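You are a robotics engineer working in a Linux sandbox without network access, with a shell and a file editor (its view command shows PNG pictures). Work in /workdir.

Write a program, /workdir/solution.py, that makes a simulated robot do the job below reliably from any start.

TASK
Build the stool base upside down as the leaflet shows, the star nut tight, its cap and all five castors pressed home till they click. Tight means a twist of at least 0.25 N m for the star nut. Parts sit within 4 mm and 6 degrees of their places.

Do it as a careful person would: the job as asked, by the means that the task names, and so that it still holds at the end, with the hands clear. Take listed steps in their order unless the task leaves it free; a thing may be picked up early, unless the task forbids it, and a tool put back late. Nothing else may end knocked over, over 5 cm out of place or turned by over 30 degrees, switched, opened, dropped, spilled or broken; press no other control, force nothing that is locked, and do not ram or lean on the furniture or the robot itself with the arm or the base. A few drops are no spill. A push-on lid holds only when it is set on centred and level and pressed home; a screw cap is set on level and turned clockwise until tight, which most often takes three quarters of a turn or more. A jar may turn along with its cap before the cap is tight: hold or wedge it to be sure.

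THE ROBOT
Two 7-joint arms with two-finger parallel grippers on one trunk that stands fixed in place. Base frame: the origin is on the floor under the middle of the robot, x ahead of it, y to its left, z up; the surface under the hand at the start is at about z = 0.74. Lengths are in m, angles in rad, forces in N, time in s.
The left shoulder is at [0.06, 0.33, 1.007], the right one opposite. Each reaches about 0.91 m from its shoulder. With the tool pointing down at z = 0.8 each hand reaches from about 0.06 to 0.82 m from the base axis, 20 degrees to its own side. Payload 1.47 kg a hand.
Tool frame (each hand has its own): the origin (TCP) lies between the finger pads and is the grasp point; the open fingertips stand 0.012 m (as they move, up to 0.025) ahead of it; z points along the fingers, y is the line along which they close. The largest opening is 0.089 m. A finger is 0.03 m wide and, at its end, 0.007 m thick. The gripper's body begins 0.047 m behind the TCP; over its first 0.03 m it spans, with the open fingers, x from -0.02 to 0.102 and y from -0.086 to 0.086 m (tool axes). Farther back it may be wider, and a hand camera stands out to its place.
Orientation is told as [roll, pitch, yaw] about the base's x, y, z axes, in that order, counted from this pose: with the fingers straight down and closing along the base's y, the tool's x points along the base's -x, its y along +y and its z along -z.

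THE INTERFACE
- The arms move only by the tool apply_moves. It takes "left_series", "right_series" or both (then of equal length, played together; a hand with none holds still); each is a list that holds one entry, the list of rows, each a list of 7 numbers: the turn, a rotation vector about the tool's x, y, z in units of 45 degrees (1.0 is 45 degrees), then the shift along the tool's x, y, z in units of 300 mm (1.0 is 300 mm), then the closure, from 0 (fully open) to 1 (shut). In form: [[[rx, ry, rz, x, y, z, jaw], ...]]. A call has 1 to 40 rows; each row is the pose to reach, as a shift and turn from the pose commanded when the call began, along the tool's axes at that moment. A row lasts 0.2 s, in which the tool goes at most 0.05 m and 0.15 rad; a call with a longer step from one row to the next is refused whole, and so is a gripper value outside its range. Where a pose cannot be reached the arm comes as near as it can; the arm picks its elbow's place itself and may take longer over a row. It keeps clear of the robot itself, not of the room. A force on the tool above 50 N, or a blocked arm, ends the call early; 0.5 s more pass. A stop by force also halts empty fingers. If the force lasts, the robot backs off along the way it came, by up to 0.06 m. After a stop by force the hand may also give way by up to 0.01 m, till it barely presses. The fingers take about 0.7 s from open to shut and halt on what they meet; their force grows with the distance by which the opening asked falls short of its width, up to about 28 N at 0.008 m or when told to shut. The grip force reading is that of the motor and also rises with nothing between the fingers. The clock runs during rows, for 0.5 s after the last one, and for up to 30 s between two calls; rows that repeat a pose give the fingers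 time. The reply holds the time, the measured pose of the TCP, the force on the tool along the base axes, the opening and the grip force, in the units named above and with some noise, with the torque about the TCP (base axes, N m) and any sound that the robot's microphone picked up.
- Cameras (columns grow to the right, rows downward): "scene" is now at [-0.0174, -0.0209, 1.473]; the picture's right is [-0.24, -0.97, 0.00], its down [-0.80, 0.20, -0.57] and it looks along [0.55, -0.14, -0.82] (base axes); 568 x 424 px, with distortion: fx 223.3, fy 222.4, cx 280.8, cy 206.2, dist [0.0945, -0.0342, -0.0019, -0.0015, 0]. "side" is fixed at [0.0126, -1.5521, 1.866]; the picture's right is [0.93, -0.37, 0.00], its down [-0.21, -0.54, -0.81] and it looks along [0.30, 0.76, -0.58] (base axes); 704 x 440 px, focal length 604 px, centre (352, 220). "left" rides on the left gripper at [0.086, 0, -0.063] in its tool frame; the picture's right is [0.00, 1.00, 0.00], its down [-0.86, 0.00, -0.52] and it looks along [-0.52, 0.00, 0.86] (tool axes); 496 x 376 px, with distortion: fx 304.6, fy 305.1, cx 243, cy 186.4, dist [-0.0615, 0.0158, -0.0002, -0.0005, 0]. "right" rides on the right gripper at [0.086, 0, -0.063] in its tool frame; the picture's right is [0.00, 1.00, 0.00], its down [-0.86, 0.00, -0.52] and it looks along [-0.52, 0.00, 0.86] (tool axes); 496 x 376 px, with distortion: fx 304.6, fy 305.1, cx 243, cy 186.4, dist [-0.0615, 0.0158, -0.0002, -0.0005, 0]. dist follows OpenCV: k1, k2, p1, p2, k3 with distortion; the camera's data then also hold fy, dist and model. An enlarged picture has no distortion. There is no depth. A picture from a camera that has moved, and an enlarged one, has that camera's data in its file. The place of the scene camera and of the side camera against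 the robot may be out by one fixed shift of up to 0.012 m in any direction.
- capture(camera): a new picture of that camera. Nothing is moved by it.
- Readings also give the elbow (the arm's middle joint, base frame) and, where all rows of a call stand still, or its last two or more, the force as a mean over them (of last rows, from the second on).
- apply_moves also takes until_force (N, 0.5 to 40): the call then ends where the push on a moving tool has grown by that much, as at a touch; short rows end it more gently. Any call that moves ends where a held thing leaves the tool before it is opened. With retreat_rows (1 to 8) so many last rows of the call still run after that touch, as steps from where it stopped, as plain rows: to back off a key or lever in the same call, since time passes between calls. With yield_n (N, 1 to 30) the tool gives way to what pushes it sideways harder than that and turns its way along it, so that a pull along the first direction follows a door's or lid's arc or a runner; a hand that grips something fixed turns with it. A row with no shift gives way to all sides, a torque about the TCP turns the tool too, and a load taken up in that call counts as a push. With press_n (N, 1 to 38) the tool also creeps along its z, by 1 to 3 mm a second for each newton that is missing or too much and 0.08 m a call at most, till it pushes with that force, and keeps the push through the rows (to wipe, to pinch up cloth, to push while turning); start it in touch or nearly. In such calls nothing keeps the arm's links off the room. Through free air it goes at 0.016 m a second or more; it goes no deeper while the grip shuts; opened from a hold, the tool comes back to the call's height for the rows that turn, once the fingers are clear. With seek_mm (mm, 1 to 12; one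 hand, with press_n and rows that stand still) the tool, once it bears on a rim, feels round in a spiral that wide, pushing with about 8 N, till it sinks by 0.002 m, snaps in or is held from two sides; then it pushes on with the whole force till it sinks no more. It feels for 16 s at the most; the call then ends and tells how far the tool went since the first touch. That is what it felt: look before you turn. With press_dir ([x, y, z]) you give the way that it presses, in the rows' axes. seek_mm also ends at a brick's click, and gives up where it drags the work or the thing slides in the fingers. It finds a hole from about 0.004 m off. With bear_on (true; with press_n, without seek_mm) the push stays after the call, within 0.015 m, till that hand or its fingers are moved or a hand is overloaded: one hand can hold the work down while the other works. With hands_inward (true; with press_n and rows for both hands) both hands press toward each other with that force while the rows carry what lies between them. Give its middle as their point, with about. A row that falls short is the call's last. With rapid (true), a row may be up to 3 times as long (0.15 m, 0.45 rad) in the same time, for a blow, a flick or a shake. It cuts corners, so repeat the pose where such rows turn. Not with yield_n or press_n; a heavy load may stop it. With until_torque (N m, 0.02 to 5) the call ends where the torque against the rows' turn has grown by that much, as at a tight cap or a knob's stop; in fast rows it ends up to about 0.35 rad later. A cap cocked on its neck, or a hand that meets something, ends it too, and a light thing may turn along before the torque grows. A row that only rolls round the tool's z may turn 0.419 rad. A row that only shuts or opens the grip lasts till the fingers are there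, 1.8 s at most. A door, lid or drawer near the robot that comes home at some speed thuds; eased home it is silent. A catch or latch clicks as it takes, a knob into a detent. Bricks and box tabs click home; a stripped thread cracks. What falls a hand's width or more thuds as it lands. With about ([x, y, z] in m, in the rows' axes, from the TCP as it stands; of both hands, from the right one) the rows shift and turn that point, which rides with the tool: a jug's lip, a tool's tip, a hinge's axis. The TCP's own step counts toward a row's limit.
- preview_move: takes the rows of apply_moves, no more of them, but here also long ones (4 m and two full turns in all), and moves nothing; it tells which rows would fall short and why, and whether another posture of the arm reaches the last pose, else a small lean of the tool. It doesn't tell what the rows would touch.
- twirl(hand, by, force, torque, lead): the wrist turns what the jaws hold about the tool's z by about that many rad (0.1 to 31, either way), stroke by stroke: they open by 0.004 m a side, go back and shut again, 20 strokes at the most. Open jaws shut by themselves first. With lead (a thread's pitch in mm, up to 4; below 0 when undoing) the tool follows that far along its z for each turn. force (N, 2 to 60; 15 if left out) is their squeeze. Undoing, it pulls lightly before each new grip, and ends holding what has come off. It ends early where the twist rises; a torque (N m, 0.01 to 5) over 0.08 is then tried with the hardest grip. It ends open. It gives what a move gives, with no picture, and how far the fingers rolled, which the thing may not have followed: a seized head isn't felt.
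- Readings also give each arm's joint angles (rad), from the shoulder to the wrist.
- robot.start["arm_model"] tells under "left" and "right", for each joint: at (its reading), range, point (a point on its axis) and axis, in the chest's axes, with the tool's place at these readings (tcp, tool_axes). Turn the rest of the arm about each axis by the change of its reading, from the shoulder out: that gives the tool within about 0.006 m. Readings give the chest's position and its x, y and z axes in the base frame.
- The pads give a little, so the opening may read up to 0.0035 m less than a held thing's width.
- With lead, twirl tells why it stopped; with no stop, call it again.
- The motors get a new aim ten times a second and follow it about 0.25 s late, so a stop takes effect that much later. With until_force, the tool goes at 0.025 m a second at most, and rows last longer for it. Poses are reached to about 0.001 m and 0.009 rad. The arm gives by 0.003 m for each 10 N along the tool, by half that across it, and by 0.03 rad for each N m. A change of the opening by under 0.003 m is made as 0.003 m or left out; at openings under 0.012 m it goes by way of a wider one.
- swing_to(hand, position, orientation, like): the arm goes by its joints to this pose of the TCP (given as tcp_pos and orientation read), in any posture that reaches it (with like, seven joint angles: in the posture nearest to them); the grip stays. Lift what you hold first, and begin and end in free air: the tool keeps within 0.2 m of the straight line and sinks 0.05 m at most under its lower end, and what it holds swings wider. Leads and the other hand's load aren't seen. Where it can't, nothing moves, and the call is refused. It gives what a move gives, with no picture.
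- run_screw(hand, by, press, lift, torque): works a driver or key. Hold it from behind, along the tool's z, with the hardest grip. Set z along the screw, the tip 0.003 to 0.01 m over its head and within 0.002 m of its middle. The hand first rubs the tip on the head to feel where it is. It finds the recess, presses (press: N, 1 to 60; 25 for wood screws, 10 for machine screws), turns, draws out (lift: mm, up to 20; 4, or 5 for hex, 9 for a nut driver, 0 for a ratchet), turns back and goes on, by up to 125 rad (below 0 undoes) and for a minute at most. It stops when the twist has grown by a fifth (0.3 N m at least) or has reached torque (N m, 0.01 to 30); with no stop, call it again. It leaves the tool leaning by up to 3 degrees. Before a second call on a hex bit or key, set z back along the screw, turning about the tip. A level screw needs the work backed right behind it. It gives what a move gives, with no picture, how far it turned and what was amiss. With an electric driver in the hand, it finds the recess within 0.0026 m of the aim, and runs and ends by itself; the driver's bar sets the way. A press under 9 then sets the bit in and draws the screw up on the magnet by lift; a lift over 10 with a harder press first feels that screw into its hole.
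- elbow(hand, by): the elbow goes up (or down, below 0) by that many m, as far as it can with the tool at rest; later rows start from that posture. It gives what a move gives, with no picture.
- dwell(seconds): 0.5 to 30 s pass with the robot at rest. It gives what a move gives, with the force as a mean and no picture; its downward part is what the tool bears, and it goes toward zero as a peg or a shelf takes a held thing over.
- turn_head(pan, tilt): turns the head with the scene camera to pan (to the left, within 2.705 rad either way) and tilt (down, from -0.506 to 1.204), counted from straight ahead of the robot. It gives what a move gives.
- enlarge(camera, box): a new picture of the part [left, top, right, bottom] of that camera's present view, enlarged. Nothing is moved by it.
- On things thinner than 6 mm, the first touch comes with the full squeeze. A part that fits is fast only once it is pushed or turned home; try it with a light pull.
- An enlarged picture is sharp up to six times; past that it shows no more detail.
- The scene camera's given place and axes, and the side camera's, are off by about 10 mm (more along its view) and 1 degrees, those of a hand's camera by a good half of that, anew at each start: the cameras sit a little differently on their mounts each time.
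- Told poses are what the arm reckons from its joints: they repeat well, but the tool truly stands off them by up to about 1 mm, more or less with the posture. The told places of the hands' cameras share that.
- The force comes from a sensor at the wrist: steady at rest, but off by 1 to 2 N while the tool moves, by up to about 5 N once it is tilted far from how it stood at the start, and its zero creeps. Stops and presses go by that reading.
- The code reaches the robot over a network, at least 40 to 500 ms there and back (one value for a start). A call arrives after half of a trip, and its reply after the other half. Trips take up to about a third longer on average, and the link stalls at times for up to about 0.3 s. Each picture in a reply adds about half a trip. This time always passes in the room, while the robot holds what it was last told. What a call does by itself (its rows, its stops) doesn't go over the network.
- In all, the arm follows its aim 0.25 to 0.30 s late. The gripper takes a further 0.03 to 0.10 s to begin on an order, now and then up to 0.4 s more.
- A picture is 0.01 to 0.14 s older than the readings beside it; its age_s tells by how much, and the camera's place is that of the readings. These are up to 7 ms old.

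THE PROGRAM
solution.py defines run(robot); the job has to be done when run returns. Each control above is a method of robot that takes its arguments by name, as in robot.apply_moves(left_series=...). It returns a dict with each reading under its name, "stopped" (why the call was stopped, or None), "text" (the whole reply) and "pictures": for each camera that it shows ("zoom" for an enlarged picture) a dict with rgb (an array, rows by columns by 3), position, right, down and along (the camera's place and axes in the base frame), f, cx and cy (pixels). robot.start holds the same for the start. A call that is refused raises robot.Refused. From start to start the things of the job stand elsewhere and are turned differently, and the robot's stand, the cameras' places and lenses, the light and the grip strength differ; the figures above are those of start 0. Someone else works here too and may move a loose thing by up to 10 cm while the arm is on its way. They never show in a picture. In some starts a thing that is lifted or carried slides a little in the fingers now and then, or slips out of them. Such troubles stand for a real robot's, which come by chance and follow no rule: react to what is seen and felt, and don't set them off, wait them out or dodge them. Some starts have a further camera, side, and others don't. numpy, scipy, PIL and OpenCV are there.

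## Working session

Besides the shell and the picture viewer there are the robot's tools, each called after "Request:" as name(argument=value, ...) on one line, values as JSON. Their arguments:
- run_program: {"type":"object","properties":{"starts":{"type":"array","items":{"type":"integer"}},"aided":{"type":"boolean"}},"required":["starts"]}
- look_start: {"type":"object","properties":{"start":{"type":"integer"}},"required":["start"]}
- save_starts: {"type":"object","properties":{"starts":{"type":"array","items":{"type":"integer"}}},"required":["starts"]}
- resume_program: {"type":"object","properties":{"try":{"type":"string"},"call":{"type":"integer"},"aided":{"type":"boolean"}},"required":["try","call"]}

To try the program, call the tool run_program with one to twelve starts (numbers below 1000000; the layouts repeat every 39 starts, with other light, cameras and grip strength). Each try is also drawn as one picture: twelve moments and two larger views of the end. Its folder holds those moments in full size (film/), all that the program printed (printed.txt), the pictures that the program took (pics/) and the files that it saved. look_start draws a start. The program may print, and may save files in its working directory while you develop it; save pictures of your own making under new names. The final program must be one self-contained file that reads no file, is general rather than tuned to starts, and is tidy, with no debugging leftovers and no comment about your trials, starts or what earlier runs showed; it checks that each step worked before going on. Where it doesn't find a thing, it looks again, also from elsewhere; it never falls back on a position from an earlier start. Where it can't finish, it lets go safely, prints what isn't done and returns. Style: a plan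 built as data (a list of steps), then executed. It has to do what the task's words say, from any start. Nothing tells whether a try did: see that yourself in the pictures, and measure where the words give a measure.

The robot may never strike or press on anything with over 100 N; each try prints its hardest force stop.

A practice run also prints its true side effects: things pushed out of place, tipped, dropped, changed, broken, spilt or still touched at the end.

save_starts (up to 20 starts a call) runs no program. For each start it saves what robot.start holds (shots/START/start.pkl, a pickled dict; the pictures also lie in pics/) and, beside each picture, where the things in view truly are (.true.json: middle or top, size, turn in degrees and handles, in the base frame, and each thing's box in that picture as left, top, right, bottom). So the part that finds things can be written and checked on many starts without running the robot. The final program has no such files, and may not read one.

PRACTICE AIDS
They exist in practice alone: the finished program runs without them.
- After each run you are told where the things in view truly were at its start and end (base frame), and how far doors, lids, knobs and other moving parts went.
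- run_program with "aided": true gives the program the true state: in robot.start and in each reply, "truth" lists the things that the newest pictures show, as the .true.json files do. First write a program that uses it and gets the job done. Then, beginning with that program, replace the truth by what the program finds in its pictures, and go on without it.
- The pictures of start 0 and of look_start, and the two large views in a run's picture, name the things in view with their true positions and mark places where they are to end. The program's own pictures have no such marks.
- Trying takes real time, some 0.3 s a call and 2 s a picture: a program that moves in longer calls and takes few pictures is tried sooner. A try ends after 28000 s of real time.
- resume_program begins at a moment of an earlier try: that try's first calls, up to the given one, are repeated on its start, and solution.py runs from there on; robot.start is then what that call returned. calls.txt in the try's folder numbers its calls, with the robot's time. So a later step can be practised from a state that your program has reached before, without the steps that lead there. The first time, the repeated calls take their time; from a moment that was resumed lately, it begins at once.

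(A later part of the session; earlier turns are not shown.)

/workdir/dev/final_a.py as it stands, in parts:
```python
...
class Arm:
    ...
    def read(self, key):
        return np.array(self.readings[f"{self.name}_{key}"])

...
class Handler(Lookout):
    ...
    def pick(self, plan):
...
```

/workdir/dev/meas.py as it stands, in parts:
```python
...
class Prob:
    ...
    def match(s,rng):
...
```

View /workdir/runs/030_start336/film.png

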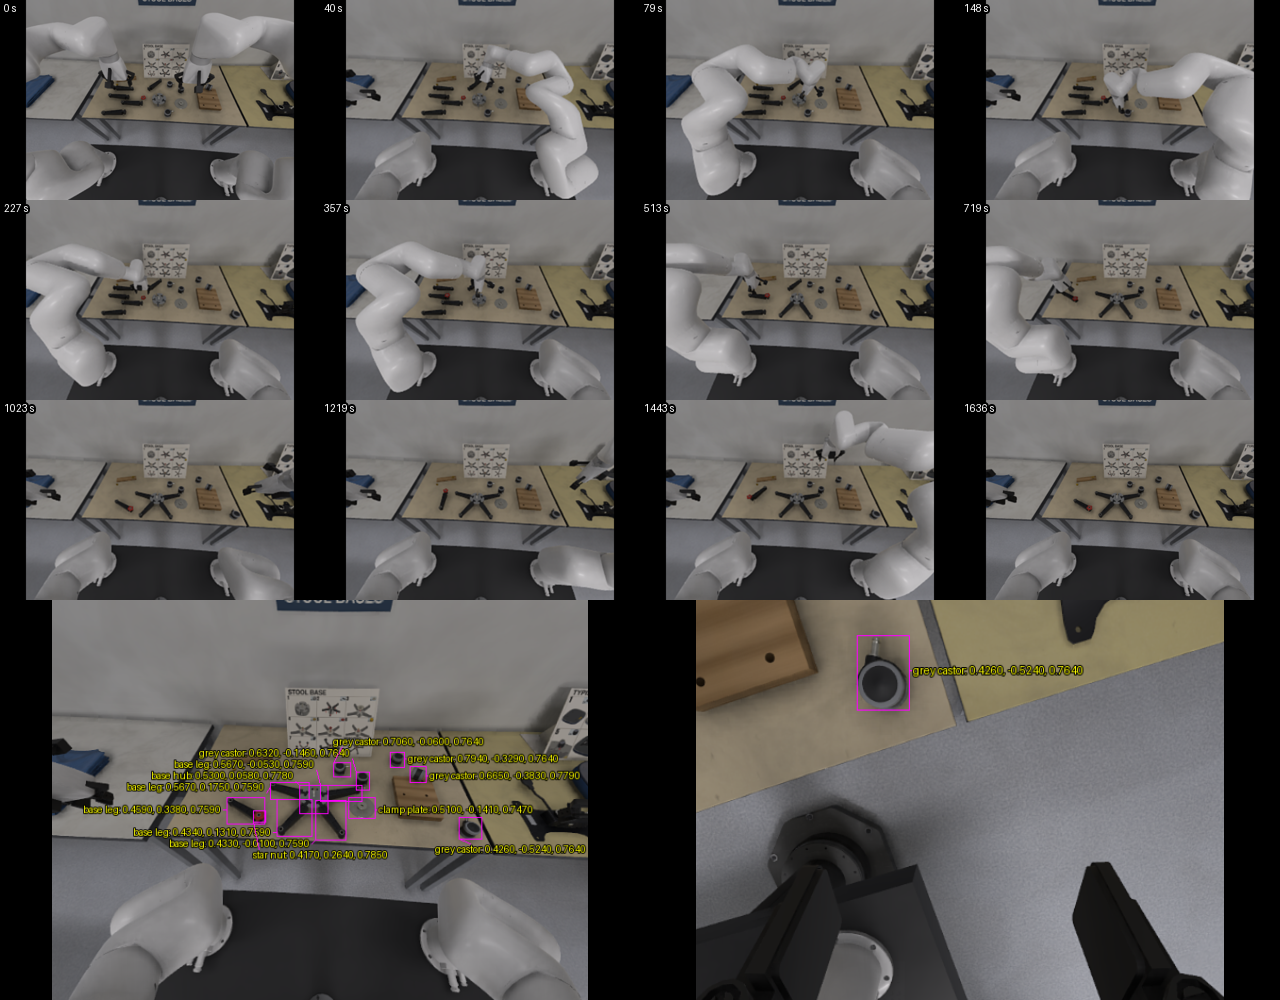

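```bash
cd /workdir/dev; grep -an "TROUBLE\|^pick\|^hover\|examine\|leaning\|^aside\|^plan\|^drag" ../runs/030_start331/log.txt | cut -c1-160 | sed -n 1,200p | awk '/slipped/{c++} c>=2' | head -110
```

```text
473:TROUBLE drop the five legs into the hub the leg slipped out of the fingers 
558:examine castor [ 0.6597 -0.3035  0.7919] 90 0.2018
559:   leaning [ 0.6535 -0.3061  0.7933] 29 0.5821 0.05893
561:plan leg [0.71   0.3327 0.7586] 0.1937
562:pick leg left cost 0.1937 lean 0.001803 0.003746 slope -3.144e-05 open 0.04476 [-0.028   0.      0.0408]
574:hover [ 0.3  -0.34  0.17  0.   -0.03  1.82] 0.7813
583:TROUBLE drop the five legs into the hub the leg slipped out of the fingers 
668:examine castor [ 0.6547 -0.3106  0.7915] 90 0.2081
669:   leaning [ 0.6535 -0.306   0.7934] 22 0.579 0.05844
671:plan leg [0.6724 0.2931 0.7555] None
672:plan leg [0.5121 0.4367 0.7588] 0.1936
673:pick leg left cost 0.1936 lean 0.005035 0.009824 slope 8.787e-05 open 0.04476 [-0.028   0.      0.0408]
682:hover [-0.28  0.43  0.13  0.03 -0.02  1.36] 0.7986
717:plan leg [0.6724 0.2931 0.7555] None
729:examine leg [0.6719 0.2927 0.7553] 90 0.645
730:   leaning [0.6722 0.2927 0.7551] 91 0.6537 0.0008423
731:plan leg [0.6719 0.2927 0.7553] None
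732:aside leg [0.6719 0.2927 0.7553] -> [0.522  0.364  0.7699] 31
733:pick leg left cost 0.7696 lean 0.001772 90 slope 3.09e-05 open 0.04675 [0.015  0.0164 0.0275]
739:hover [-0.01 -0.16 -0.21  0.05 -1.3   0.1 ] 0.6404
759:plan leg [0.522  0.364  0.7629] 2.249
770:examine leg [0.5134 0.3551 0.7554] 90 0.5004
771:   leaning [0.5098 0.3536 0.748 ] 90 0.5426 0.01473
772:plan leg [0.5134 0.3551 0.7554] None
773:aside leg [0.5134 0.3551 0.7554] -> [0.516  0.358  0.7699] 31
774:pick leg left cost 0.6865 lean 0.002425 90 slope -4.23e-05 open 0.048 [-0.028   0.017   0.0274]
780:hover [-0.02  0.   -1.37 -0.01 -3.83  0.01] 0.2825
781:TROUBLE drop the five legs into the hub the leg is no longer where it was 
854:examine castor [ 0.6649 -0.3076  0.7631] 90 0.1239
855:   leaning [ 0.6533 -0.3063  0.7936] 26 0.5958 0.07402
857:plan leg [0.4988 0.3819 0.7552] None
869:examine leg [0.4976 0.3823 0.7551] 90 0.5922
870:   leaning [0.4981 0.3827 0.7548] 90 0.6957 0.00238
871:plan leg [0.4976 0.3823 0.7551] None
872:aside leg [0.4976 0.3823 0.7551] -> [0.516  0.382  0.7699] 31
873:pick leg left cost 0.638 lean 0.0003989 90 slope -6.817e-06 open 0.04675 [0.015  0.0164 0.0275]
879:hover [  0.66  -0.25   0.68   0.07 -16.69   0.14] 0.6824
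899:plan leg [0.516  0.382  0.7629] 2.215
910:examine leg [0.5128 0.377  0.7553] 90 0.4779
911:   leaning [0.5133 0.3777 0.7534] 90 0.494 0.006165
912:plan leg [0.5128 0.377  0.7553] None
913:aside leg [0.5128 0.377  0.7553] -> [0.516  0.376  0.7699] 31
914:pick leg left cost 0.6191 lean 0.004175 90 slope -7.285e-05 open 0.04675 [-0.015   0.0164  0.0275]
920:hover [-1.21 -0.02 -0.98 -0.   -2.98  0.01] 0.2784
921:TROUBLE drop the five legs into the hub the leg is no longer where it was 
993:examine castor [ 0.6551 -0.3109  0.7915] 90 0.2149
994:   leaning [ 0.6538 -0.3058  0.7933] 4 0.6847 0.05533
996:plan leg [0.4972 0.4042 0.7552] None
1011:examine leg [0.4967 0.4051 0.7552] 90 0.5949
1012:   leaning [0.4973 0.4054 0.7548] 90 0.7041 0.002489
1013:plan leg [0.4967 0.4051 0.7552] None
1014:aside leg [0.4967 0.4051 0.7552] -> [0.516  0.406  0.7699] 31
1015:pick leg left cost 0.6613 lean 0.0004654 90 slope -7.999e-06 open 0.04675 [0.015  0.0164 0.0275]
1021:hover [  0.53  -0.23   0.24   0.07 -16.18   0.11] 0.6632
1041:plan leg [0.516  0.406  0.7629] 2.196
1052:examine leg [0.5121 0.4017 0.7556] 90 0.4626
1053:   leaning [0.5031 0.4248 0.7598] 91 0.4744 0.006073
1054:plan leg [0.5121 0.4017 0.7556] None
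1055:aside leg [0.5121 0.4017 0.7556] -> [0.516  0.402  0.7699] 31
1056:pick leg left cost 0.6439 lean 0.007474 90 slope -0.0001304 open 0.04675 [-0.015   0.0164  0.0275]
1062:hover [-3.46 -0.    0.57  0.   46.77  0.  ] 0.1764
1063:TROUBLE drop the five legs into the hub the leg is no longer where it was 
1135:examine castor [ 0.6647 -0.3072  0.7631] 90 0.1326
1136:   leaning [ 0.6533 -0.3062  0.7934] 28 0.5865 0.07628
1138:plan leg [0.4982 0.4273 0.7552] None
1151:examine leg [0.4971 0.4277 0.7552] 90 0.6195
1152:   leaning [0.4976 0.4279 0.7549] 90 0.7258 0.002381
1153:plan leg [0.4971 0.4277 0.7552] None
1154:aside leg [0.4971 0.4277 0.7552] -> [0.516  0.358  0.7699] 31
1155:pick leg left cost 0.6701 lean 0.003016 90 slope -5.262e-05 open 0.04675 [0.015  0.0164 0.0275]
1161:hover [  0.25  -0.2    0.51   0.05 -16.83   0.1 ] 0.6654
1181:plan leg [0.516  0.358  0.7629] 2.256
1192:examine leg [0.5135 0.355  0.7556] 90 0.4836
1193:   leaning [0.5144 0.356  0.7567] 90 0.5014 0.006807
1194:plan leg [0.5135 0.355  0.7556] None
1195:aside leg [0.5135 0.355  0.7556] -> [0.516  0.36   0.7699] 31
1196:pick leg left cost 0.7029 lean 0.007504 90 slope -0.000131 open 0.048 [-0.028   0.017   0.0274]
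1202:hover [-3.17 -0.03  0.86  0.01 45.96  0.  ] 0.1811
1203:TROUBLE drop the five legs into the hub the leg is no longer where it was 
1276:examine castor [ 0.6666 -0.3093  0.7628] 90 0.1036
1277:   leaning [ 0.6533 -0.3063  0.7935] 25 0.6023 0.07418
1279:plan leg [0.4996 0.3804 0.7551] None
1291:examine leg [0.4986 0.3811 0.7551] 90 0.5986
1292:   leaning [0.499  0.3814 0.7548] 90 0.7093 0.002328
1293:plan leg [0.4986 0.3811 0.7551] None
1294:aside leg [0.4986 0.3811 0.7551] -> [0.516  0.382  0.7699] 31
1295:pick leg left cost 0.6371 lean 0.001419 90 slope -2.472e-05 open 0.04675 [0.015  0.0164 0.0275]
1301:hover [  0.14  -0.21   0.43   0.06 -15.78   0.11] 0.6483
1321:plan leg [0.516  0.382  0.7629] 2.215
1332:examine leg [0.5149 0.3788 0.7555] 90 0.4708
1333:   leaning [0.5072 0.4021 0.7615] 90 0.4953 0.007559
1334:plan leg [0.5149 0.3788 0.7555] None
1335:aside leg [0.5149 0.3788 0.7555] -> [0.516  0.378  0.7699] 31
1336:pick leg left cost 0.6188 lean 0.001866 90 slope -3.253e-05 open 0.04675 [-0.015   0.0164  0.0275]
1342:hover [ 0.01 -0.01 -1.2   0.01 27.51  0.  ] 0.21
1343:TROUBLE drop the five legs into the hub the leg is no longer where it was 
1415:examine castor [ 0.6553 -0.3119  0.7916] 90 0.2189
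1416:   leaning [ 0.6538 -0.3058  0.7933] 4 0.6769 0.0553
1418:plan leg [0.498  0.4023 0.7552] None
1433:examine leg [0.4976 0.4029 0.7552] 90 0.6082
1434:   leaning [0.498  0.4031 0.7548] 90 0.7145 0.002159
1435:plan leg [0.4976 0.4029 0.7552] None
1436:aside leg [0.4976 0.4029 0.7552] -> [0.516  0.402  0.7699] 31
1437:pick leg left cost 0.6568 lean 0.002941 90 slope 5.132e-05 open 0.04675 [0.015  0.0164 0.0275]
1443:hover [  0.81  -0.24   0.41   0.07 -16.53   0.13] 0.675
1462:plan leg [0.516  0.402  0.7629] 2.197
1473:examine leg [0.517  0.392  0.7553] 90 0.4235
1474:   leaning [0.5    0.4187 0.7559] 103 0.6652 0.006419
1475:plan leg [0.5    0.4187 0.7559] None
1476:aside leg [0.5    0.4187 0.7559] -> [0.512  0.348  0.7699] 31
```

View /workdir/runs/030_start331/film.png

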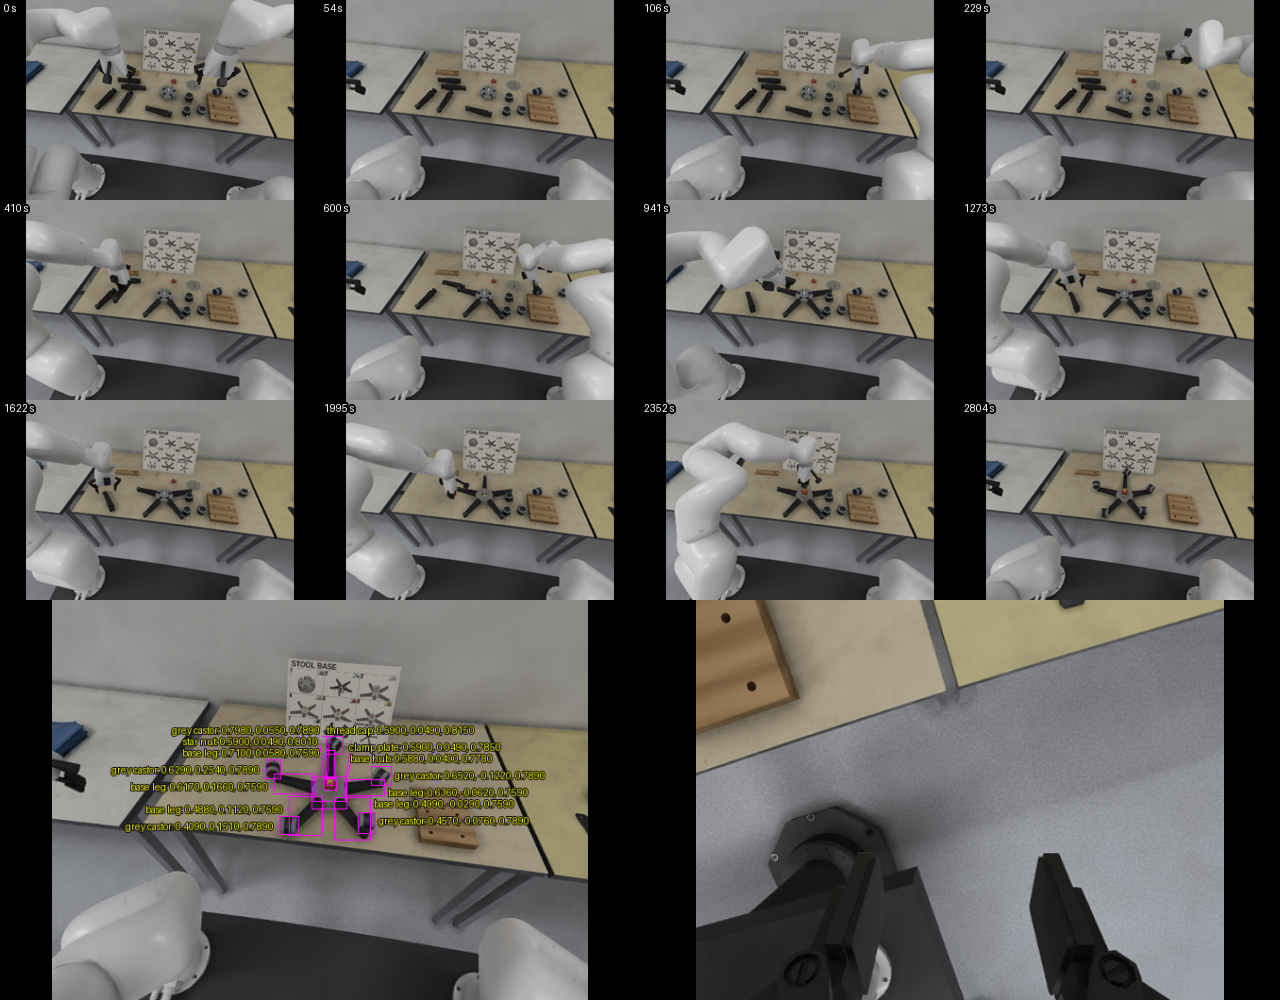

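```bash
cd /workdir/dev; sed -n 873,912p ../runs/030_start331/log.txt | cut -c1-250; echo ....; sed -n 1474,1530p ../runs/030_start331/log.txt | cut -c1-220; cat sh.py | head -40
```

```text
pick leg left cost 0.638 lean 0.0003989 90 slope -6.817e-06 open 0.04675 [0.015  0.0164 0.0275]
way 0.105 0 0.028
    #369 t=874.0 l swing  [0.4865, 0.3721, 0.8568] F [0.4, 0.8, 0.2] M [-0.12, 0.06, -0.02] gap 0.0887 0.1  
SWING 0 27.1 0.001166 0 0.05706 0.1736 0.2014 0.003004 0.3027 0.2207 0.2654 1.289 0.1286
    #370 t=875.0 l apply  [0.4856, 0.3723, 0.8428] F [0.2, 0.8, 0.4] M [-0.13, 0.04, -0.01] gap 0.0887 0.1  
    #371 look l [-0.8  0.2  0.1 -4.7  0.5  1.9]
hover [  0.66  -0.25   0.68   0.07 -16.69   0.14] 0.6824
    #372 t=876.5 l apply  [0.4863, 0.3735, 0.8331] F [0.3, 0.6, 0.4] M [-0.1, 0.06, -0.02] gap 0.0464 0.1  
    #373 t=879.5 l apply {'until_force': 6} [0.4867, 0.3733, 0.7832] F [0.2, 0.6, 0.5] M [-0.08, 0.05, -0.02] gap 0.0464 0.1  
    #374 t=880.7 l apply  [0.4868, 0.3733, 0.7833] F [-0.2, 0.6, 0.5] M [-0.09, -0.04, -0.04] gap 0.0345 27.9  
    #375 t=882.5 l apply  [0.4861, 0.3736, 0.818] F [0.1, 0.7, -0.7] M [-0.11, 0.04, -0.02] gap 0.0345 28.2  
    #376 look l [-0.  -0.4 -0.1 -2.1 -6.1 -4.2]
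load [ 0.86  2.06 -6.18 75.69 67.33  1.27] 0.7003 0.4953
carry 0.06 0 0.018
    #377 t=883.6 l apply  [0.4862, 0.3736, 0.8393] F [0.1, 0.6, -0.9] M [-0.11, 0.04, -0.02] gap 0.0345 27.5  
    #378 t=885.5 l swing  [0.5119, 0.3573, 0.8361] F [0.5, 0.8, -0.9] M [-0.15, 0.05, 0.09] gap 0.0345 28.1  
SWING 1 1.9 0.01777 0.01454 0.04776 0.2317 0.6093 0.07404 0.7216 0.5126 0.8771 0.5016 0.006044
    #379 t=886.4 l apply  [0.5106, 0.3578, 0.832] F [0.5, 0.6, -1.1] M [-0.1, 0.06, 0.07] gap 0.0345 28.1  
    #380 look l [-0.8  0.5  0.4  0.5  0.7  7.8]
load [  0.72   0.73  -1.63  10.64 -19.02  -8.31] 0.7488 0.6287
    #381 t=887.4 l apply  [0.51, 0.3589, 0.8227] F [0.3, 0.4, -0.6] M [-0.13, 0.02, 0.03] gap 0.0345 27.9  
    #382 t=889.8 l apply {'until_force': 4} [0.5103, 0.36, 0.7809] F [0.4, 1.0, -0.6] M [-0.2, 0.01, 0.09] gap 0.0345 28.2  
    #383 t=891.2 l apply {'until_force': 3} [0.5101, 0.3594, 0.7785] F [0.3, 1.0, -0.2] M [-0.07, -0.01, 0.08] gap 0.0345 28.3 stopped in row 4 (left hand): the force on the tool changed by as much as was asked; the commanded pose now lies on the row
    #384 t=892.4 l apply  [0.5088, 0.3612, 0.7816] F [0.4, 0.8, 0.5] M [-0.13, 0.04, 0.08] gap 0.0435 0.1  
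    #385 t=893.8 l apply  [0.5283, 0.3252, 0.8103] F [0.2, 0.6, 0.5] M [-0.12, 0.02, 0.05] gap 0.0435 0.1  
STATE 385 drop_the_five_le real 2193
plan leg [0.516  0.382  0.7629] 2.215
    #386 t=898.7 l apply  [0.5287, 0.3254, 0.8109] F [0.3, 0.7, 0.4] M [-0.12, 0.03, 0.05] gap 0.0887 0.1  
way 0.105 0 0.028
    #387 t=900.3 l apply  [0.5294, 0.3259, 0.8954] F [0.4, 0.9, 0.5] M [-0.14, 0.04, 0.09] gap 0.0887 0.1  
    #388 t=902.8 l swing  [0.5364, 0.3469, 0.8812] F [0.0, 0.8, 0.5] M [-0.14, 0.01, 0.01] gap 0.0887 0.1  
SWING 0 2.5 0.004026 0 0.02709 0.1369 0.2735 0.02196 0.3295 0.1029 0.4365 1.501 0.03096
    #389 look l [-0.7 -0.5 -0.4  2.  -0.1 -0.4]
way 0.105 0 0.028
    #390 t=906.1 l swing  [0.5648, 0.4103, 0.8742] F [0.3, 0.6, 0.7] M [-0.07, 0.03, 0.0] gap 0.0887 0.1  
SWING 0 3.3 0.009068 0.003329 0.07237 0.4222 0.04915 0.07704 0.1108 0.4984 0.05154 2.137 0.03296
    #391 look l [0.1 0.6 0.1 0.6 0.  0.2]
examine leg [0.5128 0.377  0.7553] 90 0.4779
   leaning [0.5133 0.3777 0.7534] 90 0.494 0.006165
plan leg [0.5128 0.377  0.7553] None
....
   leaning [0.5    0.4187 0.7559] 103 0.6652 0.006419
plan leg [0.5    0.4187 0.7559] None
aside leg [0.5    0.4187 0.7559] -> [0.512  0.348  0.7699] 31
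pick leg left cost 1.449 lean 12.71 90 slope -0.2201 open 0.04675 [ 0.0148 -0.0164  0.0278]
way 0.105 0 0.028
    #624 t=1622.2 l swing  [0.4976, 0.3964, 0.8681] F [0.6, 0.2, 0.1] M [-0.02, 0.08, 0.0] gap 0.0887 0.1  
SWING 0 28.4 0.003108 0 0.07595 0.2115 0.3213 0.03617 0.489 0.3396 0.3049 0.4205 0.008174
    #625 t=1623.2 l apply  [0.4974, 0.3969, 0.8417] F [0.8, 0.5, 0.1] M [-0.05, 0.11, 0.01] gap 0.0887 0  
    #626 look l [ 0.1  0.4  0.4 -0.3 -0.9 -1.5]
hover [ 0.78  0.12  0.5  -0.04  0.57 -0.08] 0.5985
    #627 t=1624.7 l apply  [0.4968, 0.3987, 0.8328] F [0.8, 0.2, -0.1] M [-0.02, 0.11, 0.0] gap 0.0473 0  
    #628 t=1627.5 l apply {'until_force': 6} [0.4904, 0.4082, 0.7837] F [0.7, 0.0, -0.1] M [0.01, 0.09, 0.0] gap 0.0473 0  
    #629 t=1628.7 l apply  [0.4904, 0.4081, 0.7838] F [0.7, 0.3, 0.1] M [0.03, 0.1, 0.0] gap 0.036 28.4  
    #630 t=1630.5 l apply  [0.4897, 0.4081, 0.8181] F [0.7, 0.1, -1.4] M [-0.01, 0.11, 0.0] gap 0.036 28.1  
    #631 look l [-0.5 -0.6  0.3 -0.9 -0.4 -0.6]
load [  0.86  -2.74  -9.76 -34.3   52.99  43.12] 0.6482 0.142
carry 0.08 0 0.018
    #632 t=1631.8 l apply  [0.4899, 0.4077, 0.8566] F [0.5, 0.3, -1.8] M [-0.03, 0.09, 0.0] gap 0.036 27.6  
    #633 t=1635.0 l swing  [0.5064, 0.3695, 0.8554] F [0.3, 0.4, -1.2] M [0.04, 0.03, -0.02] gap 0.036 28.1  
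SWING 1 3.2 0.03103 0.02036 0.08178 0.3796 0.5784 0.07379 0.6877 0.7887 0.8775 1.685 0.004317
    #634 t=1635.9 l apply  [0.5047, 0.3696, 0.8328] F [0.2, 0.6, -1.5] M [-0.02, 0.04, 0.01] gap 0.036 28.3  
    #635 look l [-0.4  0.8  0.   0.3  2.3 -0.7]
load [ -0.53  -0.11  -2.2   -5.56 -13.75   3.39] 0.7236 0.5572
    #636 t=1637.1 l apply  [0.505, 0.3678, 0.8203] F [0.6, 0.1, -1.5] M [0.01, 0.08, -0.07] gap 0.036 28  
    #637 t=1639.5 l apply {'until_force': 4} [0.5047, 0.3677, 0.779] F [0.4, -0.1, 1.2] M [-0.09, -0.06, -0.13] gap 0.036 28.2  
    #638 t=1641.0 l apply {'until_force': 3} [0.5046, 0.3674, 0.7758] F [0.5, 0.2, 0.9] M [-0.06, -0.06, -0.07] gap 0.036 28 stopped in row 4 (left hand): the force on the tool changed by as much as was asked; the comman
    #639 t=1642.1 l apply  [0.5035, 0.3662, 0.7791] F [0.5, 0.5, -0.3] M [-0.01, 0.06, -0.05] gap 0.0452 0.1  
    #640 t=1643.5 l apply  [0.5219, 0.4032, 0.8061] F [0.6, 0.4, 0.1] M [-0.01, 0.06, -0.05] gap 0.0452 0.1  
STATE 640 drop_the_five_le real 3352
plan leg [0.512  0.348  0.7629] 2.335
    #641 t=1648.6 l apply  [0.5217, 0.4031, 0.8061] F [0.5, 0.5, 0.2] M [-0.01, 0.05, -0.03] gap 0.0887 0.1  
way 0.105 0 0.028
    #642 t=1650.0 l apply  [0.5223, 0.4031, 0.8961] F [0.7, 0.5, -0.2] M [-0.03, 0.09, -0.05] gap 0.0887 0  
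    #643 t=1652.5 l swing  [0.5327, 0.3834, 0.88] F [1.0, 0.6, 0.2] M [-0.04, 0.12, -0.06] gap 0.0887 0.1  
SWING 0 2.5 0.004577 0 0.02731 0.1947 0.3167 0.04515 0.3989 0.1362 0.5134 1.557 0.03615
    #644 look l [ 0.5 -0.7  0.3  0.5  1.7 -0.3]
way 0.105 0 0.028
    #645 t=1655.9 l swing  [0.5614, 0.3197, 0.8737] F [0.8, 0.4, 0.1] M [-0.04, 0.13, 0.0] gap 0.0887 0.1  
SWING 0 3.4 0.009795 0.004464 0.07296 0.4239 0.03363 0.07356 0.03305 0.4587 0.1966 2.108 0.006441
    #646 look l [ 0.1 -0.1 -0.3 -1.9  1.8  0.1]
examine leg [0.5094 0.3472 0.7577] 180 0.7139
   leaning [0.5089 0.3476 0.752 ] 175 0.8623 0.01358
plan leg [0.5089 0.3476 0.752 ] None
aside leg [0.5089 0.3476 0.752 ] -> [0.516  0.36   0.7694] 121
pick leg left cost 0.468 lean 0.2645 175 slope -0.004616 open 0.04394 [0.0156 0.     0.007 ]
way 0.105 0 0.028
    #647 t=1675.2 l swing  [0.4967, 0.3536, 0.8569] F [1.0, 0.5, -0.5] M [-0.07, 0.17, -0.03] gap 0.0887 0  
SWING 0 19.3 0.004118 0 0.07545 0.1127 0.3368 0.01098 0.5389 0.06629 0.4442 0.08734 0.04098
    #648 t=1676.2 l apply  [0.4966, 0.3532, 0.838] F [0.8, 0.4, 0.1] M [-0.05, 0.12, -0.02] gap 0.0887 0.1  
    #649 look l [ 0.5  0.2 -0.   0.7 -0.6  1.8]
hover [ 0.15 -0.12 -0.07  0.22  0.02  2.64] 0.9146
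    #650 t=1677.7 l apply  [0.4957, 0.3541, 0.8283] F [0.9, 0.3, 0.0] M [-0.04, 0.13, -0.02] gap 0.0441 0.1  
    #651 t=1680.5 l apply {'until_force': 6} [0.4959, 0.354, 0.7783] F [1.2, 0.5, 0.1] M [-0.07, 0.18, -0.02] gap 0.0441 0  
    #652 t=1681.7 l apply  [0.496, 0.354, 0.7784] F [1.3, 0.1, 0.2] M [0.01, 0.18, -0.03] gap 0.0299 28  
    #653 t=1683.5 l apply  [0.4962, 0.3542, 0.8134] F [1.0, 0.3, -1.4] M [-0.03, 0.14, -0.02] gap 0.0299 28.4  
    #654 look l [-0.1  0.1 -0.4 -2.8  2.4 -1.1]
load [ 0.3  -0.1  -1.39 -0.11 20.33 -3.18] 0.8948 0.6145
import sys
from dv import *
run=sys.argv[1]
if not os.path.isdir(run): run=sorted(glob.glob(f'/workdir/runs/*{run}'))[-1]
ns=[int(a) for a in sys.argv[2:] if a.isdigit()]
o=dict(a.split('=') for a in sys.argv[2:] if '=' in a)
show(run,ns,cols=int(o.get('c',3)),w=int(o.get('w',496)),s=int(o.get('s',1)),raw='raw' in o,gamma=float(o.get('g',0.7)))
```

```bash
cd /workdir/dev; ls ../runs/030_start331/f03[5-9]* ; python3 sh.py 030_start331 367 371 376 380 391 c=3
```

```text
../runs/030_start331/f0360_exam.pkl
../runs/030_start331/f0363_exam.pkl
../runs/030_start331/f0366_exam.pkl
../runs/030_start331/f0368_exam.pkl
../runs/030_start331/f0371_hover.pkl
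../runs/030_start331/f0376_load.pkl
../runs/030_start331/f0380_load.pkl
../runs/030_start331/f0389_exam.pkl
../runs/030_start331/f0391_exam.pkl
../runs/030_start331/f0394_hover.pklTraceback (most recent call last):
  File "/workdir/dev/sh.py", line 7, in <module>
    show(run,ns,cols=int(o.get('c',3)),w=int(o.get('w',496)),s=int(o.get('s',1)),raw='raw' in o,gamma=float(o.get('g',0.7)))
    ~~~~^^^^^^^^^^^^^^^^^^^^^^^^^^^^^^^^^^^^^^^^^^^^^^^^^^^^^^^^^^^^^^^^^^^^^^^^^^^^^^^^^^^^^^^^^^^^^^^^^^^^^^^^^^^^^^^^^^^^
  File "/workdir/dev/dv.py", line 23, in show
    v=vv(run,n);bodies=[];others=[]
  File "/workdir/dev/dv.py", line 18, in vv
    z=pickle.load(open(f'{run}/v{n:04d}.pkl','rb'));p=dict(z['picture']);p['rgb']=cv2.imdecode(p['rgb'],1)
                  ~~~~^^^^^^^^^^^^^^^^^^^^^^^^^^^^
FileNotFoundError: [Errno 2] No such file or directory: '/workdir/runs/030_start331/v0367.pkl'
```

View /workdir/dev/m.png

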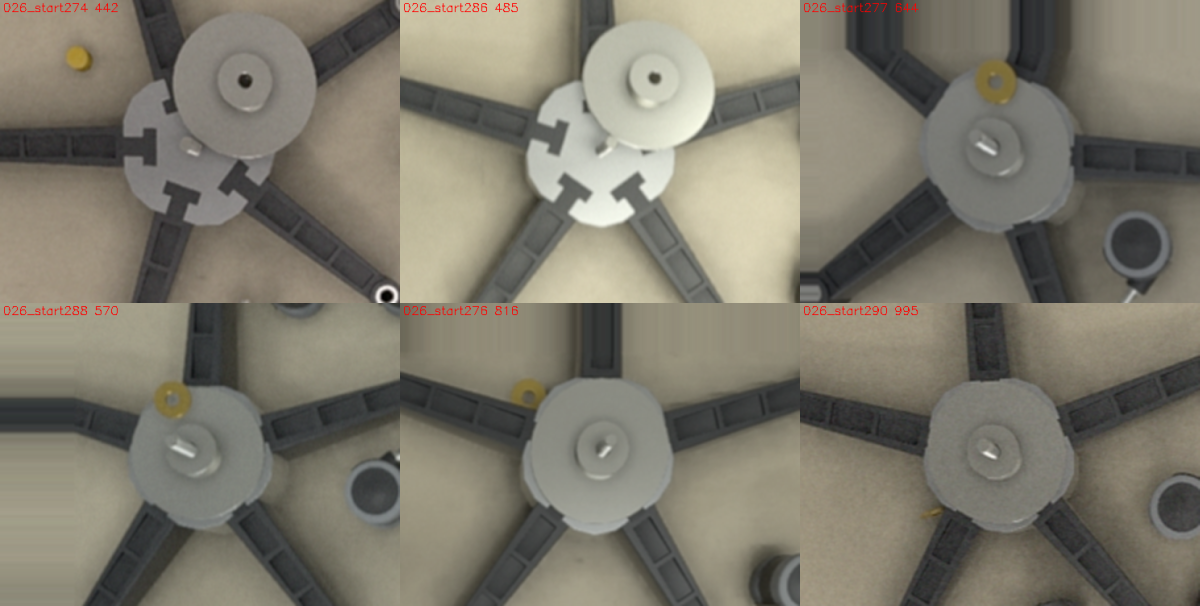

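```bash
cd /workdir/dev; python3 sh.py 030_start331 366 368 371 376 380 389 391 394 c=4 w=400 g=0.5
```

```text
(no output)
```

View /workdir/dev/m.png

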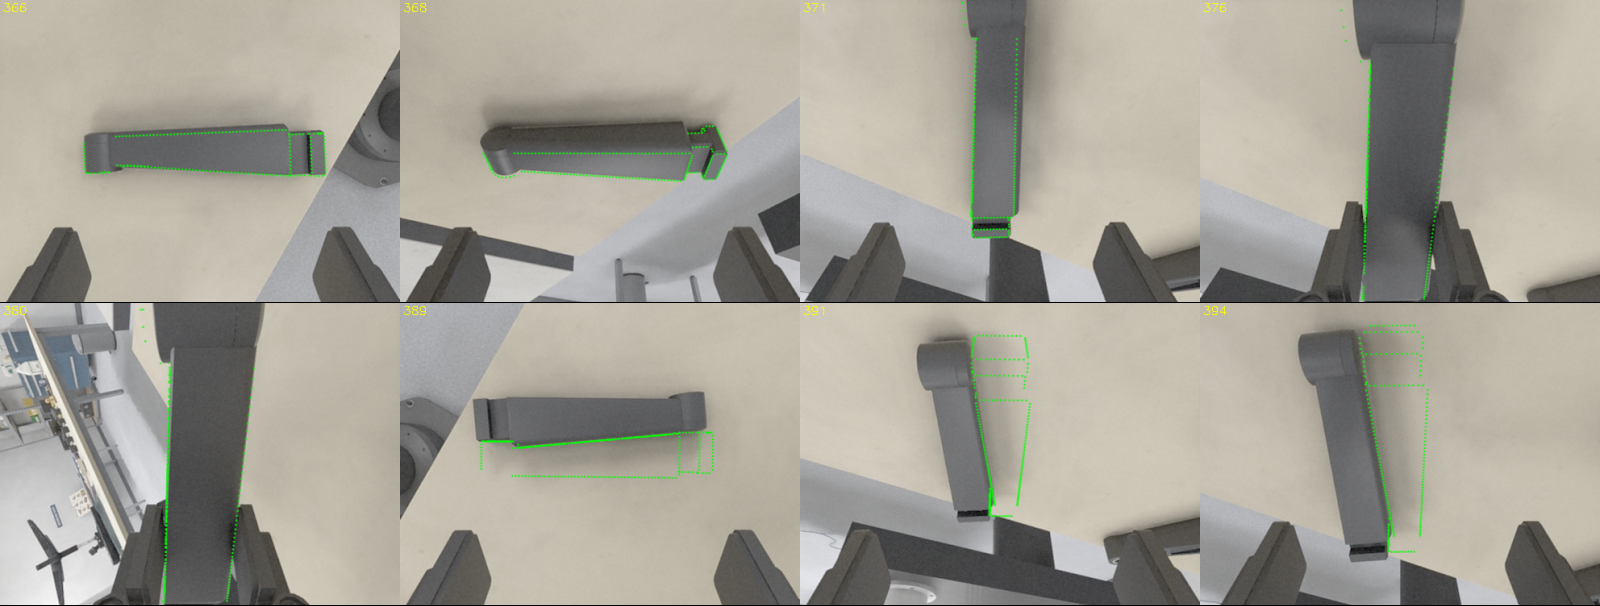

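```bash
cd /workdir/dev; cat > t_right.py <<'E'
import glob,re
for f in sorted(glob.glob('/workdir/runs/0[123]*/log.txt')):
    L=open(f,errors='ignore').read().splitlines()
    for i,l in enumerate(L):
        m=re.match(r'aside (leg|cap) .*\] ([\d.e-]+)$',l)
        if m and float(m.group(2))>5:
            loads=[];res=None;pick=''
            for k in L[i+1:i+70]:
                if k.startswith('pick') and not pick: pick=k[k.index('lean'):]
                if k.startswith('load'): loads.append(k[k.index('[')+1:k.index(']')].split()[3])
                if k.startswith('examine '+m.group(1)): res=k;break
                if k.startswith('TROUBLE') or k.startswith('aside'): res=k[:60];break
            print(f.split('/')[3],m.group(1),m.group(2),pick[:95],loads,'|',res and res[-22:])
E
python3 t_right.py | sed 's/  */ /g' | cut -c1-190
```

```text
010_start8 leg 180 lean 0.001211 180 open 0.04394 [-0.015 0. -0.0103] ['-0.31', '-0.21'] | 3873 0.7559] 90 0.4351
016_start57 leg 121 lean 0.0007023 180 slope -1.217e-05 open 0.04394 [0.015 0. 0.0097] ['-1.17', '-0.02'] | 293 0.7548] 90 0.5168
016_start57 leg 31 lean 0.005679 90 slope -9.91e-05 open 0.04675 [ 0.015 -0.0164 0.0275] ['-33.74', '-3.17'] | 3094 0.755 ] 90 0.3751
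016_start57 leg 31 lean 15.77 90 slope -0.0858 open 0.04675 [-0.0156 0.0164 0.0267] [] | b the leg is no longer
016_start57 leg 31 lean 0.003821 90 slope 6.667e-05 open 0.04675 [0.015 0.0164 0.0275] ['138.41', '-3.85'] | .3091 0.7583] 0 0.6988
016_start57 cap 90 lean 55 125 slope 1.913e-05 open 0.032 [-0.0054 -0. 0.0215] ['0.01', '0.'] | 855 0.745 ] 180 0.7839
016_start57 cap 90 lean 55 125 slope -2.349e-06 open 0.032 [-0.0054 -0. 0.0215] ['0.01', '-0.'] | 892 0.7451] 180 0.7748
016_start57 cap 90 lean 55 125 slope -5.859e-05 open 0.032 [-0.0054 -0. 0.0215] ['0.01', '0.'] | 3905 0.7481] 90 0.7823
016_start57 cap 25 lean 15 75.01 slope 8.158e-22 open 0.032 [-0.0042 -0. 0.0226] ['0.', '-0.'] | .3845 0.7451] 0 0.7663
016_start63 cap 90 lean 55 125 slope 1.034e-05 open 0.032 [-0.0054 0. 0.0215] ['0.01', '0.'] | 3913 0.7491] 90 0.7594
016_start63 cap 25 lean 45 45 slope -4.776e-23 open 0.032 [-0.0059 0. 0.0231] ['-0.02'] | way for the left hand 
016_start81 leg 121 lean 0.0001852 180 slope -2.906e-06 open 0.04394 [0.015 0. 0.0097] ['-3.05', '-0.96'] | b no free way for the 
016_start83 leg 121 lean 0.0135 180 slope -0.0002356 open 0.04394 [0.015 0. 0.0097] ['-2.28', '-2.58'] | 3872 0.7555] 90 0.4814
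016_start83 leg 31 lean 0.01342 90 slope 0.0002342 open 0.04675 [-0.015 -0.0164 0.0275] [] | b the leg is no longer
016_start83 leg 31 lean 0.002846 90 slope 4.966e-05 open 0.04675 [-0.015 0.0164 0.0275] ['35.09', '3.62'] | .3853 0.759 ] 0 0.6372
016_start83 cap 90 lean 55 125 slope 1.774e-05 open 0.032 [-0.0054 0. 0.0215] ['0.01', '0.01'] | 905 0.7458] 180 0.7672
016_start83 cap 90 lean 55 125 slope -7.13e-05 open 0.032 [-0.0054 0. 0.0215] ['0.01', '0.'] | 784 0.7459] 180 0.7645
016_start83 cap 90 lean 55 125 slope -9.737e-05 open 0.032 [-0.0054 -0. 0.0215] ['0.01', '0.'] | 4766 0.7489] 90 0.7988
016_start83 cap 25 lean 45 45.01 slope -7.533e-22 open 0.032 [-0.0059 -0. 0.0231] ['0.01'] | way for the left hand 
016_start89 leg 121 lean 0.003247 180 slope -5.665e-05 open 0.04394 [-0.015 0. 0.0097] ['-1.65', '-13.03'] | 3836 0.755 ] 90 0.5015
016_start89 leg 31 lean 0.1418 90 slope -0.002475 open 0.04675 [-0.0149 0.0164 0.0277] ['24.64', '10.31'] | .3834 0.7588] 0 0.7208
020_start122 cap 90 lean 55 125 slope -1.352e-05 open 0.032 [-0.0054 0. 0.0215] ['0.01', '0.01'] | 887 0.7464] 180 0.7824
020_start122 cap 90 lean 55 125 slope -6.745e-05 open 0.032 [-0.0054 0. 0.0215] ['0.01', '0.01'] | 4858 0.7497] 90 0.7966
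020_start122 cap 25 lean 15 75 slope -1e-22 open 0.032 [-0.0042 -0. 0.0226] ['0.', '0.'] | .4832 0.7463] 0 0.8337
020_start123 leg 31 lean 24 66 slope 0.4067 open 0.05875 [0.015 0.0099 0.0331] ['-1.91', '3.19'] | .2658 0.7591] 0 0.7721
021_start177 leg 31 lean 0.0009597 90 slope -1.669e-05 open 0.04675 [-0.015 -0.0164 0.0275] ['-29.36', '0.'] | .2692 0.7593] 0 0.7175
021_start179 leg 31 lean 1.797 90 slope -0.03136 open 0.04675 [0.0147 0.0164 0.0279] ['-0.', '11.23'] | .2947 0.7586] 0 0.7271
023_start244 leg 31 lean 0.001146 90 slope 1.995e-05 open 0.04675 [0.015 0.0164 0.0275] ['4.86', '161.92'] | .3889 0.7588] 0 0.7775
023_start258 cap 90 lean 55 125 slope 2.993e-07 open 0.032 [-0.0054 0. 0.0215] ['0.01', '-0.'] | 662 0.7454] 180 0.7621
023_start258 cap 90 lean 55 125 slope 8.371e-05 open 0.032 [-0.0054 -0. 0.0215] ['0.01', '-0.'] | 37 0.7486] 90 0.7618
023_start258 cap 25 lean 45 45.01 slope 9.674e-22 open 0.032 [-0.0059 0. 0.0231] ['-0.03', '-0.04'] | .3704 0.7454] 0 0.8345
023_start265 leg 121 lean 16.55 171.2 slope -0.2849 open 0.04394 [0.0138 0. 0.0035] ['5.3', '0.85'] | .2995 0.7558] 90 0.655
023_start265 leg 31 lean 0.002781 90 slope 4.851e-05 open 0.04675 [ 0.015 -0.0164 0.0275] ['-153.04', '-0.77'] | .3145 0.7591] 0 0.6666
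025_start265 cap 90 lean 55 125 slope -1.3e-05 open 0.032 [-0.0054 0. 0.0215] ['-0.01', '-0.'] | 3482 0.749 ] 90 0.2562
025_start265 cap 90 lean 54.31 125 slope -0.004412 open 0.032 [-0.0054 0. 0.0215] ['-0.', '-0.'] | 954 0.7459] 180 0.7737
025_start265 cap 90 lean 55 125 slope -5.547e-05 open 0.032 [-0.0054 -0. 0.0215] ['-0.01', '-0.01'] | 945 0.7459] 180 0.7752
025_start265 cap 90 lean 55 125 slope -6.321e-05 open 0.032 [-0.0054 -0. 0.0215] ['-0.01', '-0.01'] | 3997 0.7491] 90 0.7979
025_start265 cap 25 lean 15 75.01 slope 7.835e-22 open 0.032 [-0.0042 0. 0.0226] ['0.', '-0.'] | .397 0.7459] 0 0.8112
025_start278 cap 90 lean 55 125 slope -3.048e-06 open 0.032 [-0.0054 0. 0.0215] ['0.', '0.'] | 861 0.7458] 180 0.7761
025_start278 cap 90 lean 55 125 slope -4.728e-05 open 0.032 [-0.0054 0. 0.0215] ['0.', '0.'] | 4802 0.7457] 180 0.779
025_start278 cap 90 lean 55 125 slope -3.672e-05 open 0.032 [-0.0054 -0. 0.0215] ['-0.', '0.'] | 4811 0.7489] 90 0.7874
025_start278 cap 25 lean 15 75.01 slope 9.78e-22 open 0.032 [-0.0042 0. 0.0226] ['0.', '0.'] | 0.4808 0.7458] 0 0.799
025_start279 cap 25 lean 15 75 slope 3.284e-22 open 0.032 [-0.0042 0. 0.0241] ['-0.', '-0.'] | 1833 0.7457] 0 0.8216
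025_start297 cap 90 lean 55 125 slope -1.009e-05 open 0.032 [-0.0054 0. 0.0215] ['-0.01', '-0.'] | 3782 0.7492] 90 0.7657
025_start297 cap 25 lean 45 45 slope 1.479e-21 open 0.032 [-0.0059 0. 0.0231] ['0.', '0.'] | .3794 0.746 ] 0 0.8269
025_start309 leg 31 lean 0.0003101 90 slope 5.225e-06 open 0.04675 [0.015 0.0164 0.0275] ['23.91', '-2.2'] | .3629 0.7591] 0 0.6927
026_start274 leg 31 lean 0.00618 90 slope -0.0001079 open 0.04675 [0.015 0.0164 0.0275] ['145.03', '-9.57'] | .3192 0.7587] 0 0.6951
026_start276 leg 121 lean 0.06629 176.9 slope -0.001157 open 0.04394 [0.0154 0. 0.0105] ['1.02', '-0.33'] | 3775 0.7558] 90 0.6469
026_start276 leg 31 lean 0.004994 90 slope 8.714e-05 open 0.04675 [-0.015 -0.0164 0.0275] ['-44.54', '-6.42'] | .3735 0.7591] 0 0.7269
026_start277 leg 31 lean 2.836 90 slope -0.04948 open 0.04675 [-0.0143 0.0164 0.0284] ['6.5', '28.43'] | .3215 0.7582] 0 0.7451
026_start280 leg 31 lean 15.33 90 slope -0.05583 open 0.04675 [-0.0147 0.0164 0.0279] ['7.', '251.55'] | .3769 0.7562] 90 0.619
026_start280 leg 31 lean 0.001516 90 slope 2.642e-05 open 0.04675 [0.015 0.0164 0.0275] ['119.34', '-1.56'] | 3935 0.7557] 90 0.2985
026_start280 leg 31 lean 9.149 90 slope -0.159 open 0.04675 [-0.0152 0.0164 0.0272] [] | b the leg is no longer
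026_start280 leg 31 lean 0.005449 90 slope 9.51e-05 open 0.048 [-0.028 -0.017 0.0274] ['-23.58', '-9.19'] | 3822 0.7563] 90 0.3321
026_start280 leg 31 lean 2.153 90 slope -0.03758 open 0.04675 [-0.0154 0.0164 0.027 ] [] | b the leg is no longer
026_start280 leg 31 lean 0.005627 90 slope 9.821e-05 open 0.04675 [-0.015 -0.0164 0.0275] ['-34.44', '-0.'] | .3883 0.7593] 0 0.7447
026_start282 leg 31 lean 0.002537 90 slope 4.425e-05 open 0.04675 [ 0.015 -0.0164 0.0275] ['-33.97', '-0.'] | .3609 0.7588] 0 0.7369
026_start282 leg 31 lean 0.005888 90 slope -0.0001028 open 0.04675 [-0.015 -0.0164 0.0275] ['-39.25', '-0.'] | .3252 0.7587] 0 0.7443
026_start286 leg 121 lean 1.037 163 slope 0.0181 open 0.04394 [-0.0164 0. 0.0104] ['4.3', '0.12'] | 3612 0.7551] 90 0.5101
026_start286 leg 31 lean 0.07758 90 slope -0.001354 open 0.04675 [-0.0149 -0.0164 0.0276] ['-22.6', '-14.84'] | .362 0.7587] 0 0.6757
026_start288 leg 121 lean 0.01655 176.8 slope -0.0002889 open 0.04394 [0.0154 0. 0.0105] ['0.32', '0.'] | .4359 0.7559] 90 0.649
026_start288 leg 31 lean 0.00612 90 slope -0.0001068 open 0.04675 [ 0.015 -0.0164 0.0275] ['-148.59', '0.'] | .3739 0.7591] 0 0.7322
026_start290 leg 31 lean 0.158 90 slope -0.002758 open 0.04675 [-0.0157 -0.0164 0.0265] ['-30.2'] | b test: let go of the 
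026_start290 leg 31 lean 0.1604 90 slope 0.002799 open 0.04675 [0.0155 0.0164 0.0268] ['56.53', '6.05'] | 2917 0.7548] 90 0.4443
026_start290 leg 31 lean 13.06 90 slope 0.2259 open 0.04675 [-0.0147 0.0164 0.0279] [] | b the leg is no longer
026_start290 leg 31 lean 0.001444 90 slope 2.517e-05 open 0.04675 [-0.015 -0.0164 0.0275] ['-38.15', '-13.73'] | .2909 0.7581] 0 0.7145
026_start292 leg 121 lean 3.733 168.9 slope -0.06511 open 0.04394 [0.0134 0. 0.0029] ['10.48'] | b test: let go of the 
026_start292 leg 31 lean 0.00438 90 slope -7.644e-05 open 0.04675 [ 0.015 -0.0164 0.0275] ['-7.91', '-3.42'] | 0.3631 0.7593] 0 0.739
030_start317 cap 90 lean 55 125 slope -4.814e-06 open 0.032 [-0.0054 0. 0.0215] ['-0.', '0.'] | 4962 0.7483] 90 0.7595
030_start317 cap 25 lean 15 75.01 slope 4.548e-23 open 0.032 [-0.0042 0. 0.0226] ['0.', '0.'] | .4903 0.7452] 0 0.8171
030_start331 leg 31 lean 0.001772 90 slope 3.09e-05 open 0.04675 [0.015 0.0164 0.0275] ['94.65', '-5.4'] | 3551 0.7554] 90 0.5004
030_start331 leg 31 lean 0.002425 90 slope -4.23e-05 open 0.048 [-0.028 0.017 0.0274] [] | b the leg is no longer
030_start331 leg 31 lean 0.0003989 90 slope -6.817e-06 open 0.04675 [0.015 0.0164 0.0275] ['75.69', '10.64'] | 377 0.7553] 90 0.4779
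030_start331 leg 31 lean 0.004175 90 slope -7.285e-05 open 0.04675 [-0.015 0.0164 0.0275] [] | b the leg is no longer
030_start331 leg 31 lean 0.0004654 90 slope -7.999e-06 open 0.04675 [0.015 0.0164 0.0275] ['81.12', '12.65'] | 4017 0.7556] 90 0.4626
030_start331 leg 31 lean 0.007474 90 slope -0.0001304 open 0.04675 [-0.015 0.0164 0.0275] [] | b the leg is no longer
030_start331 leg 31 lean 0.003016 90 slope -5.262e-05 open 0.04675 [0.015 0.0164 0.0275] ['90.1', '-2.31'] | 355 0.7556] 90 0.4836
030_start331 leg 31 lean 0.007504 90 slope -0.000131 open 0.048 [-0.028 0.017 0.0274] [] | b the leg is no longer
030_start331 leg 31 lean 0.001419 90 slope -2.472e-05 open 0.04675 [0.015 0.0164 0.0275] ['80.99', '8.31'] | 3788 0.7555] 90 0.4708
030_start331 leg 31 lean 0.001866 90 slope -3.253e-05 open 0.04675 [-0.015 0.0164 0.0275] [] | b the leg is no longer
030_start331 leg 31 lean 0.002941 90 slope 5.132e-05 open 0.04675 [0.015 0.0164 0.0275] ['81.47', '9.56'] | 392 0.7553] 90 0.4235
030_start331 leg 31 lean 12.71 90 slope -0.2201 open 0.04675 [ 0.0148 -0.0164 0.0278] ['-34.3', '-5.56'] | 472 0.7577] 180 0.7139
030_start331 leg 121 lean 0.2645 175 slope -0.004616 open 0.04394 [0.0156 0. 0.007 ] ['-0.11', '-0.23'] | 3676 0.7555] 90 0.5696
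030_start331 leg 31 lean 0.01075 90 slope 0.0001877 open 0.04675 [-0.015 0.0164 0.0275] ['20.92', '4.44'] | .3584 0.7586] 0 0.7408
```

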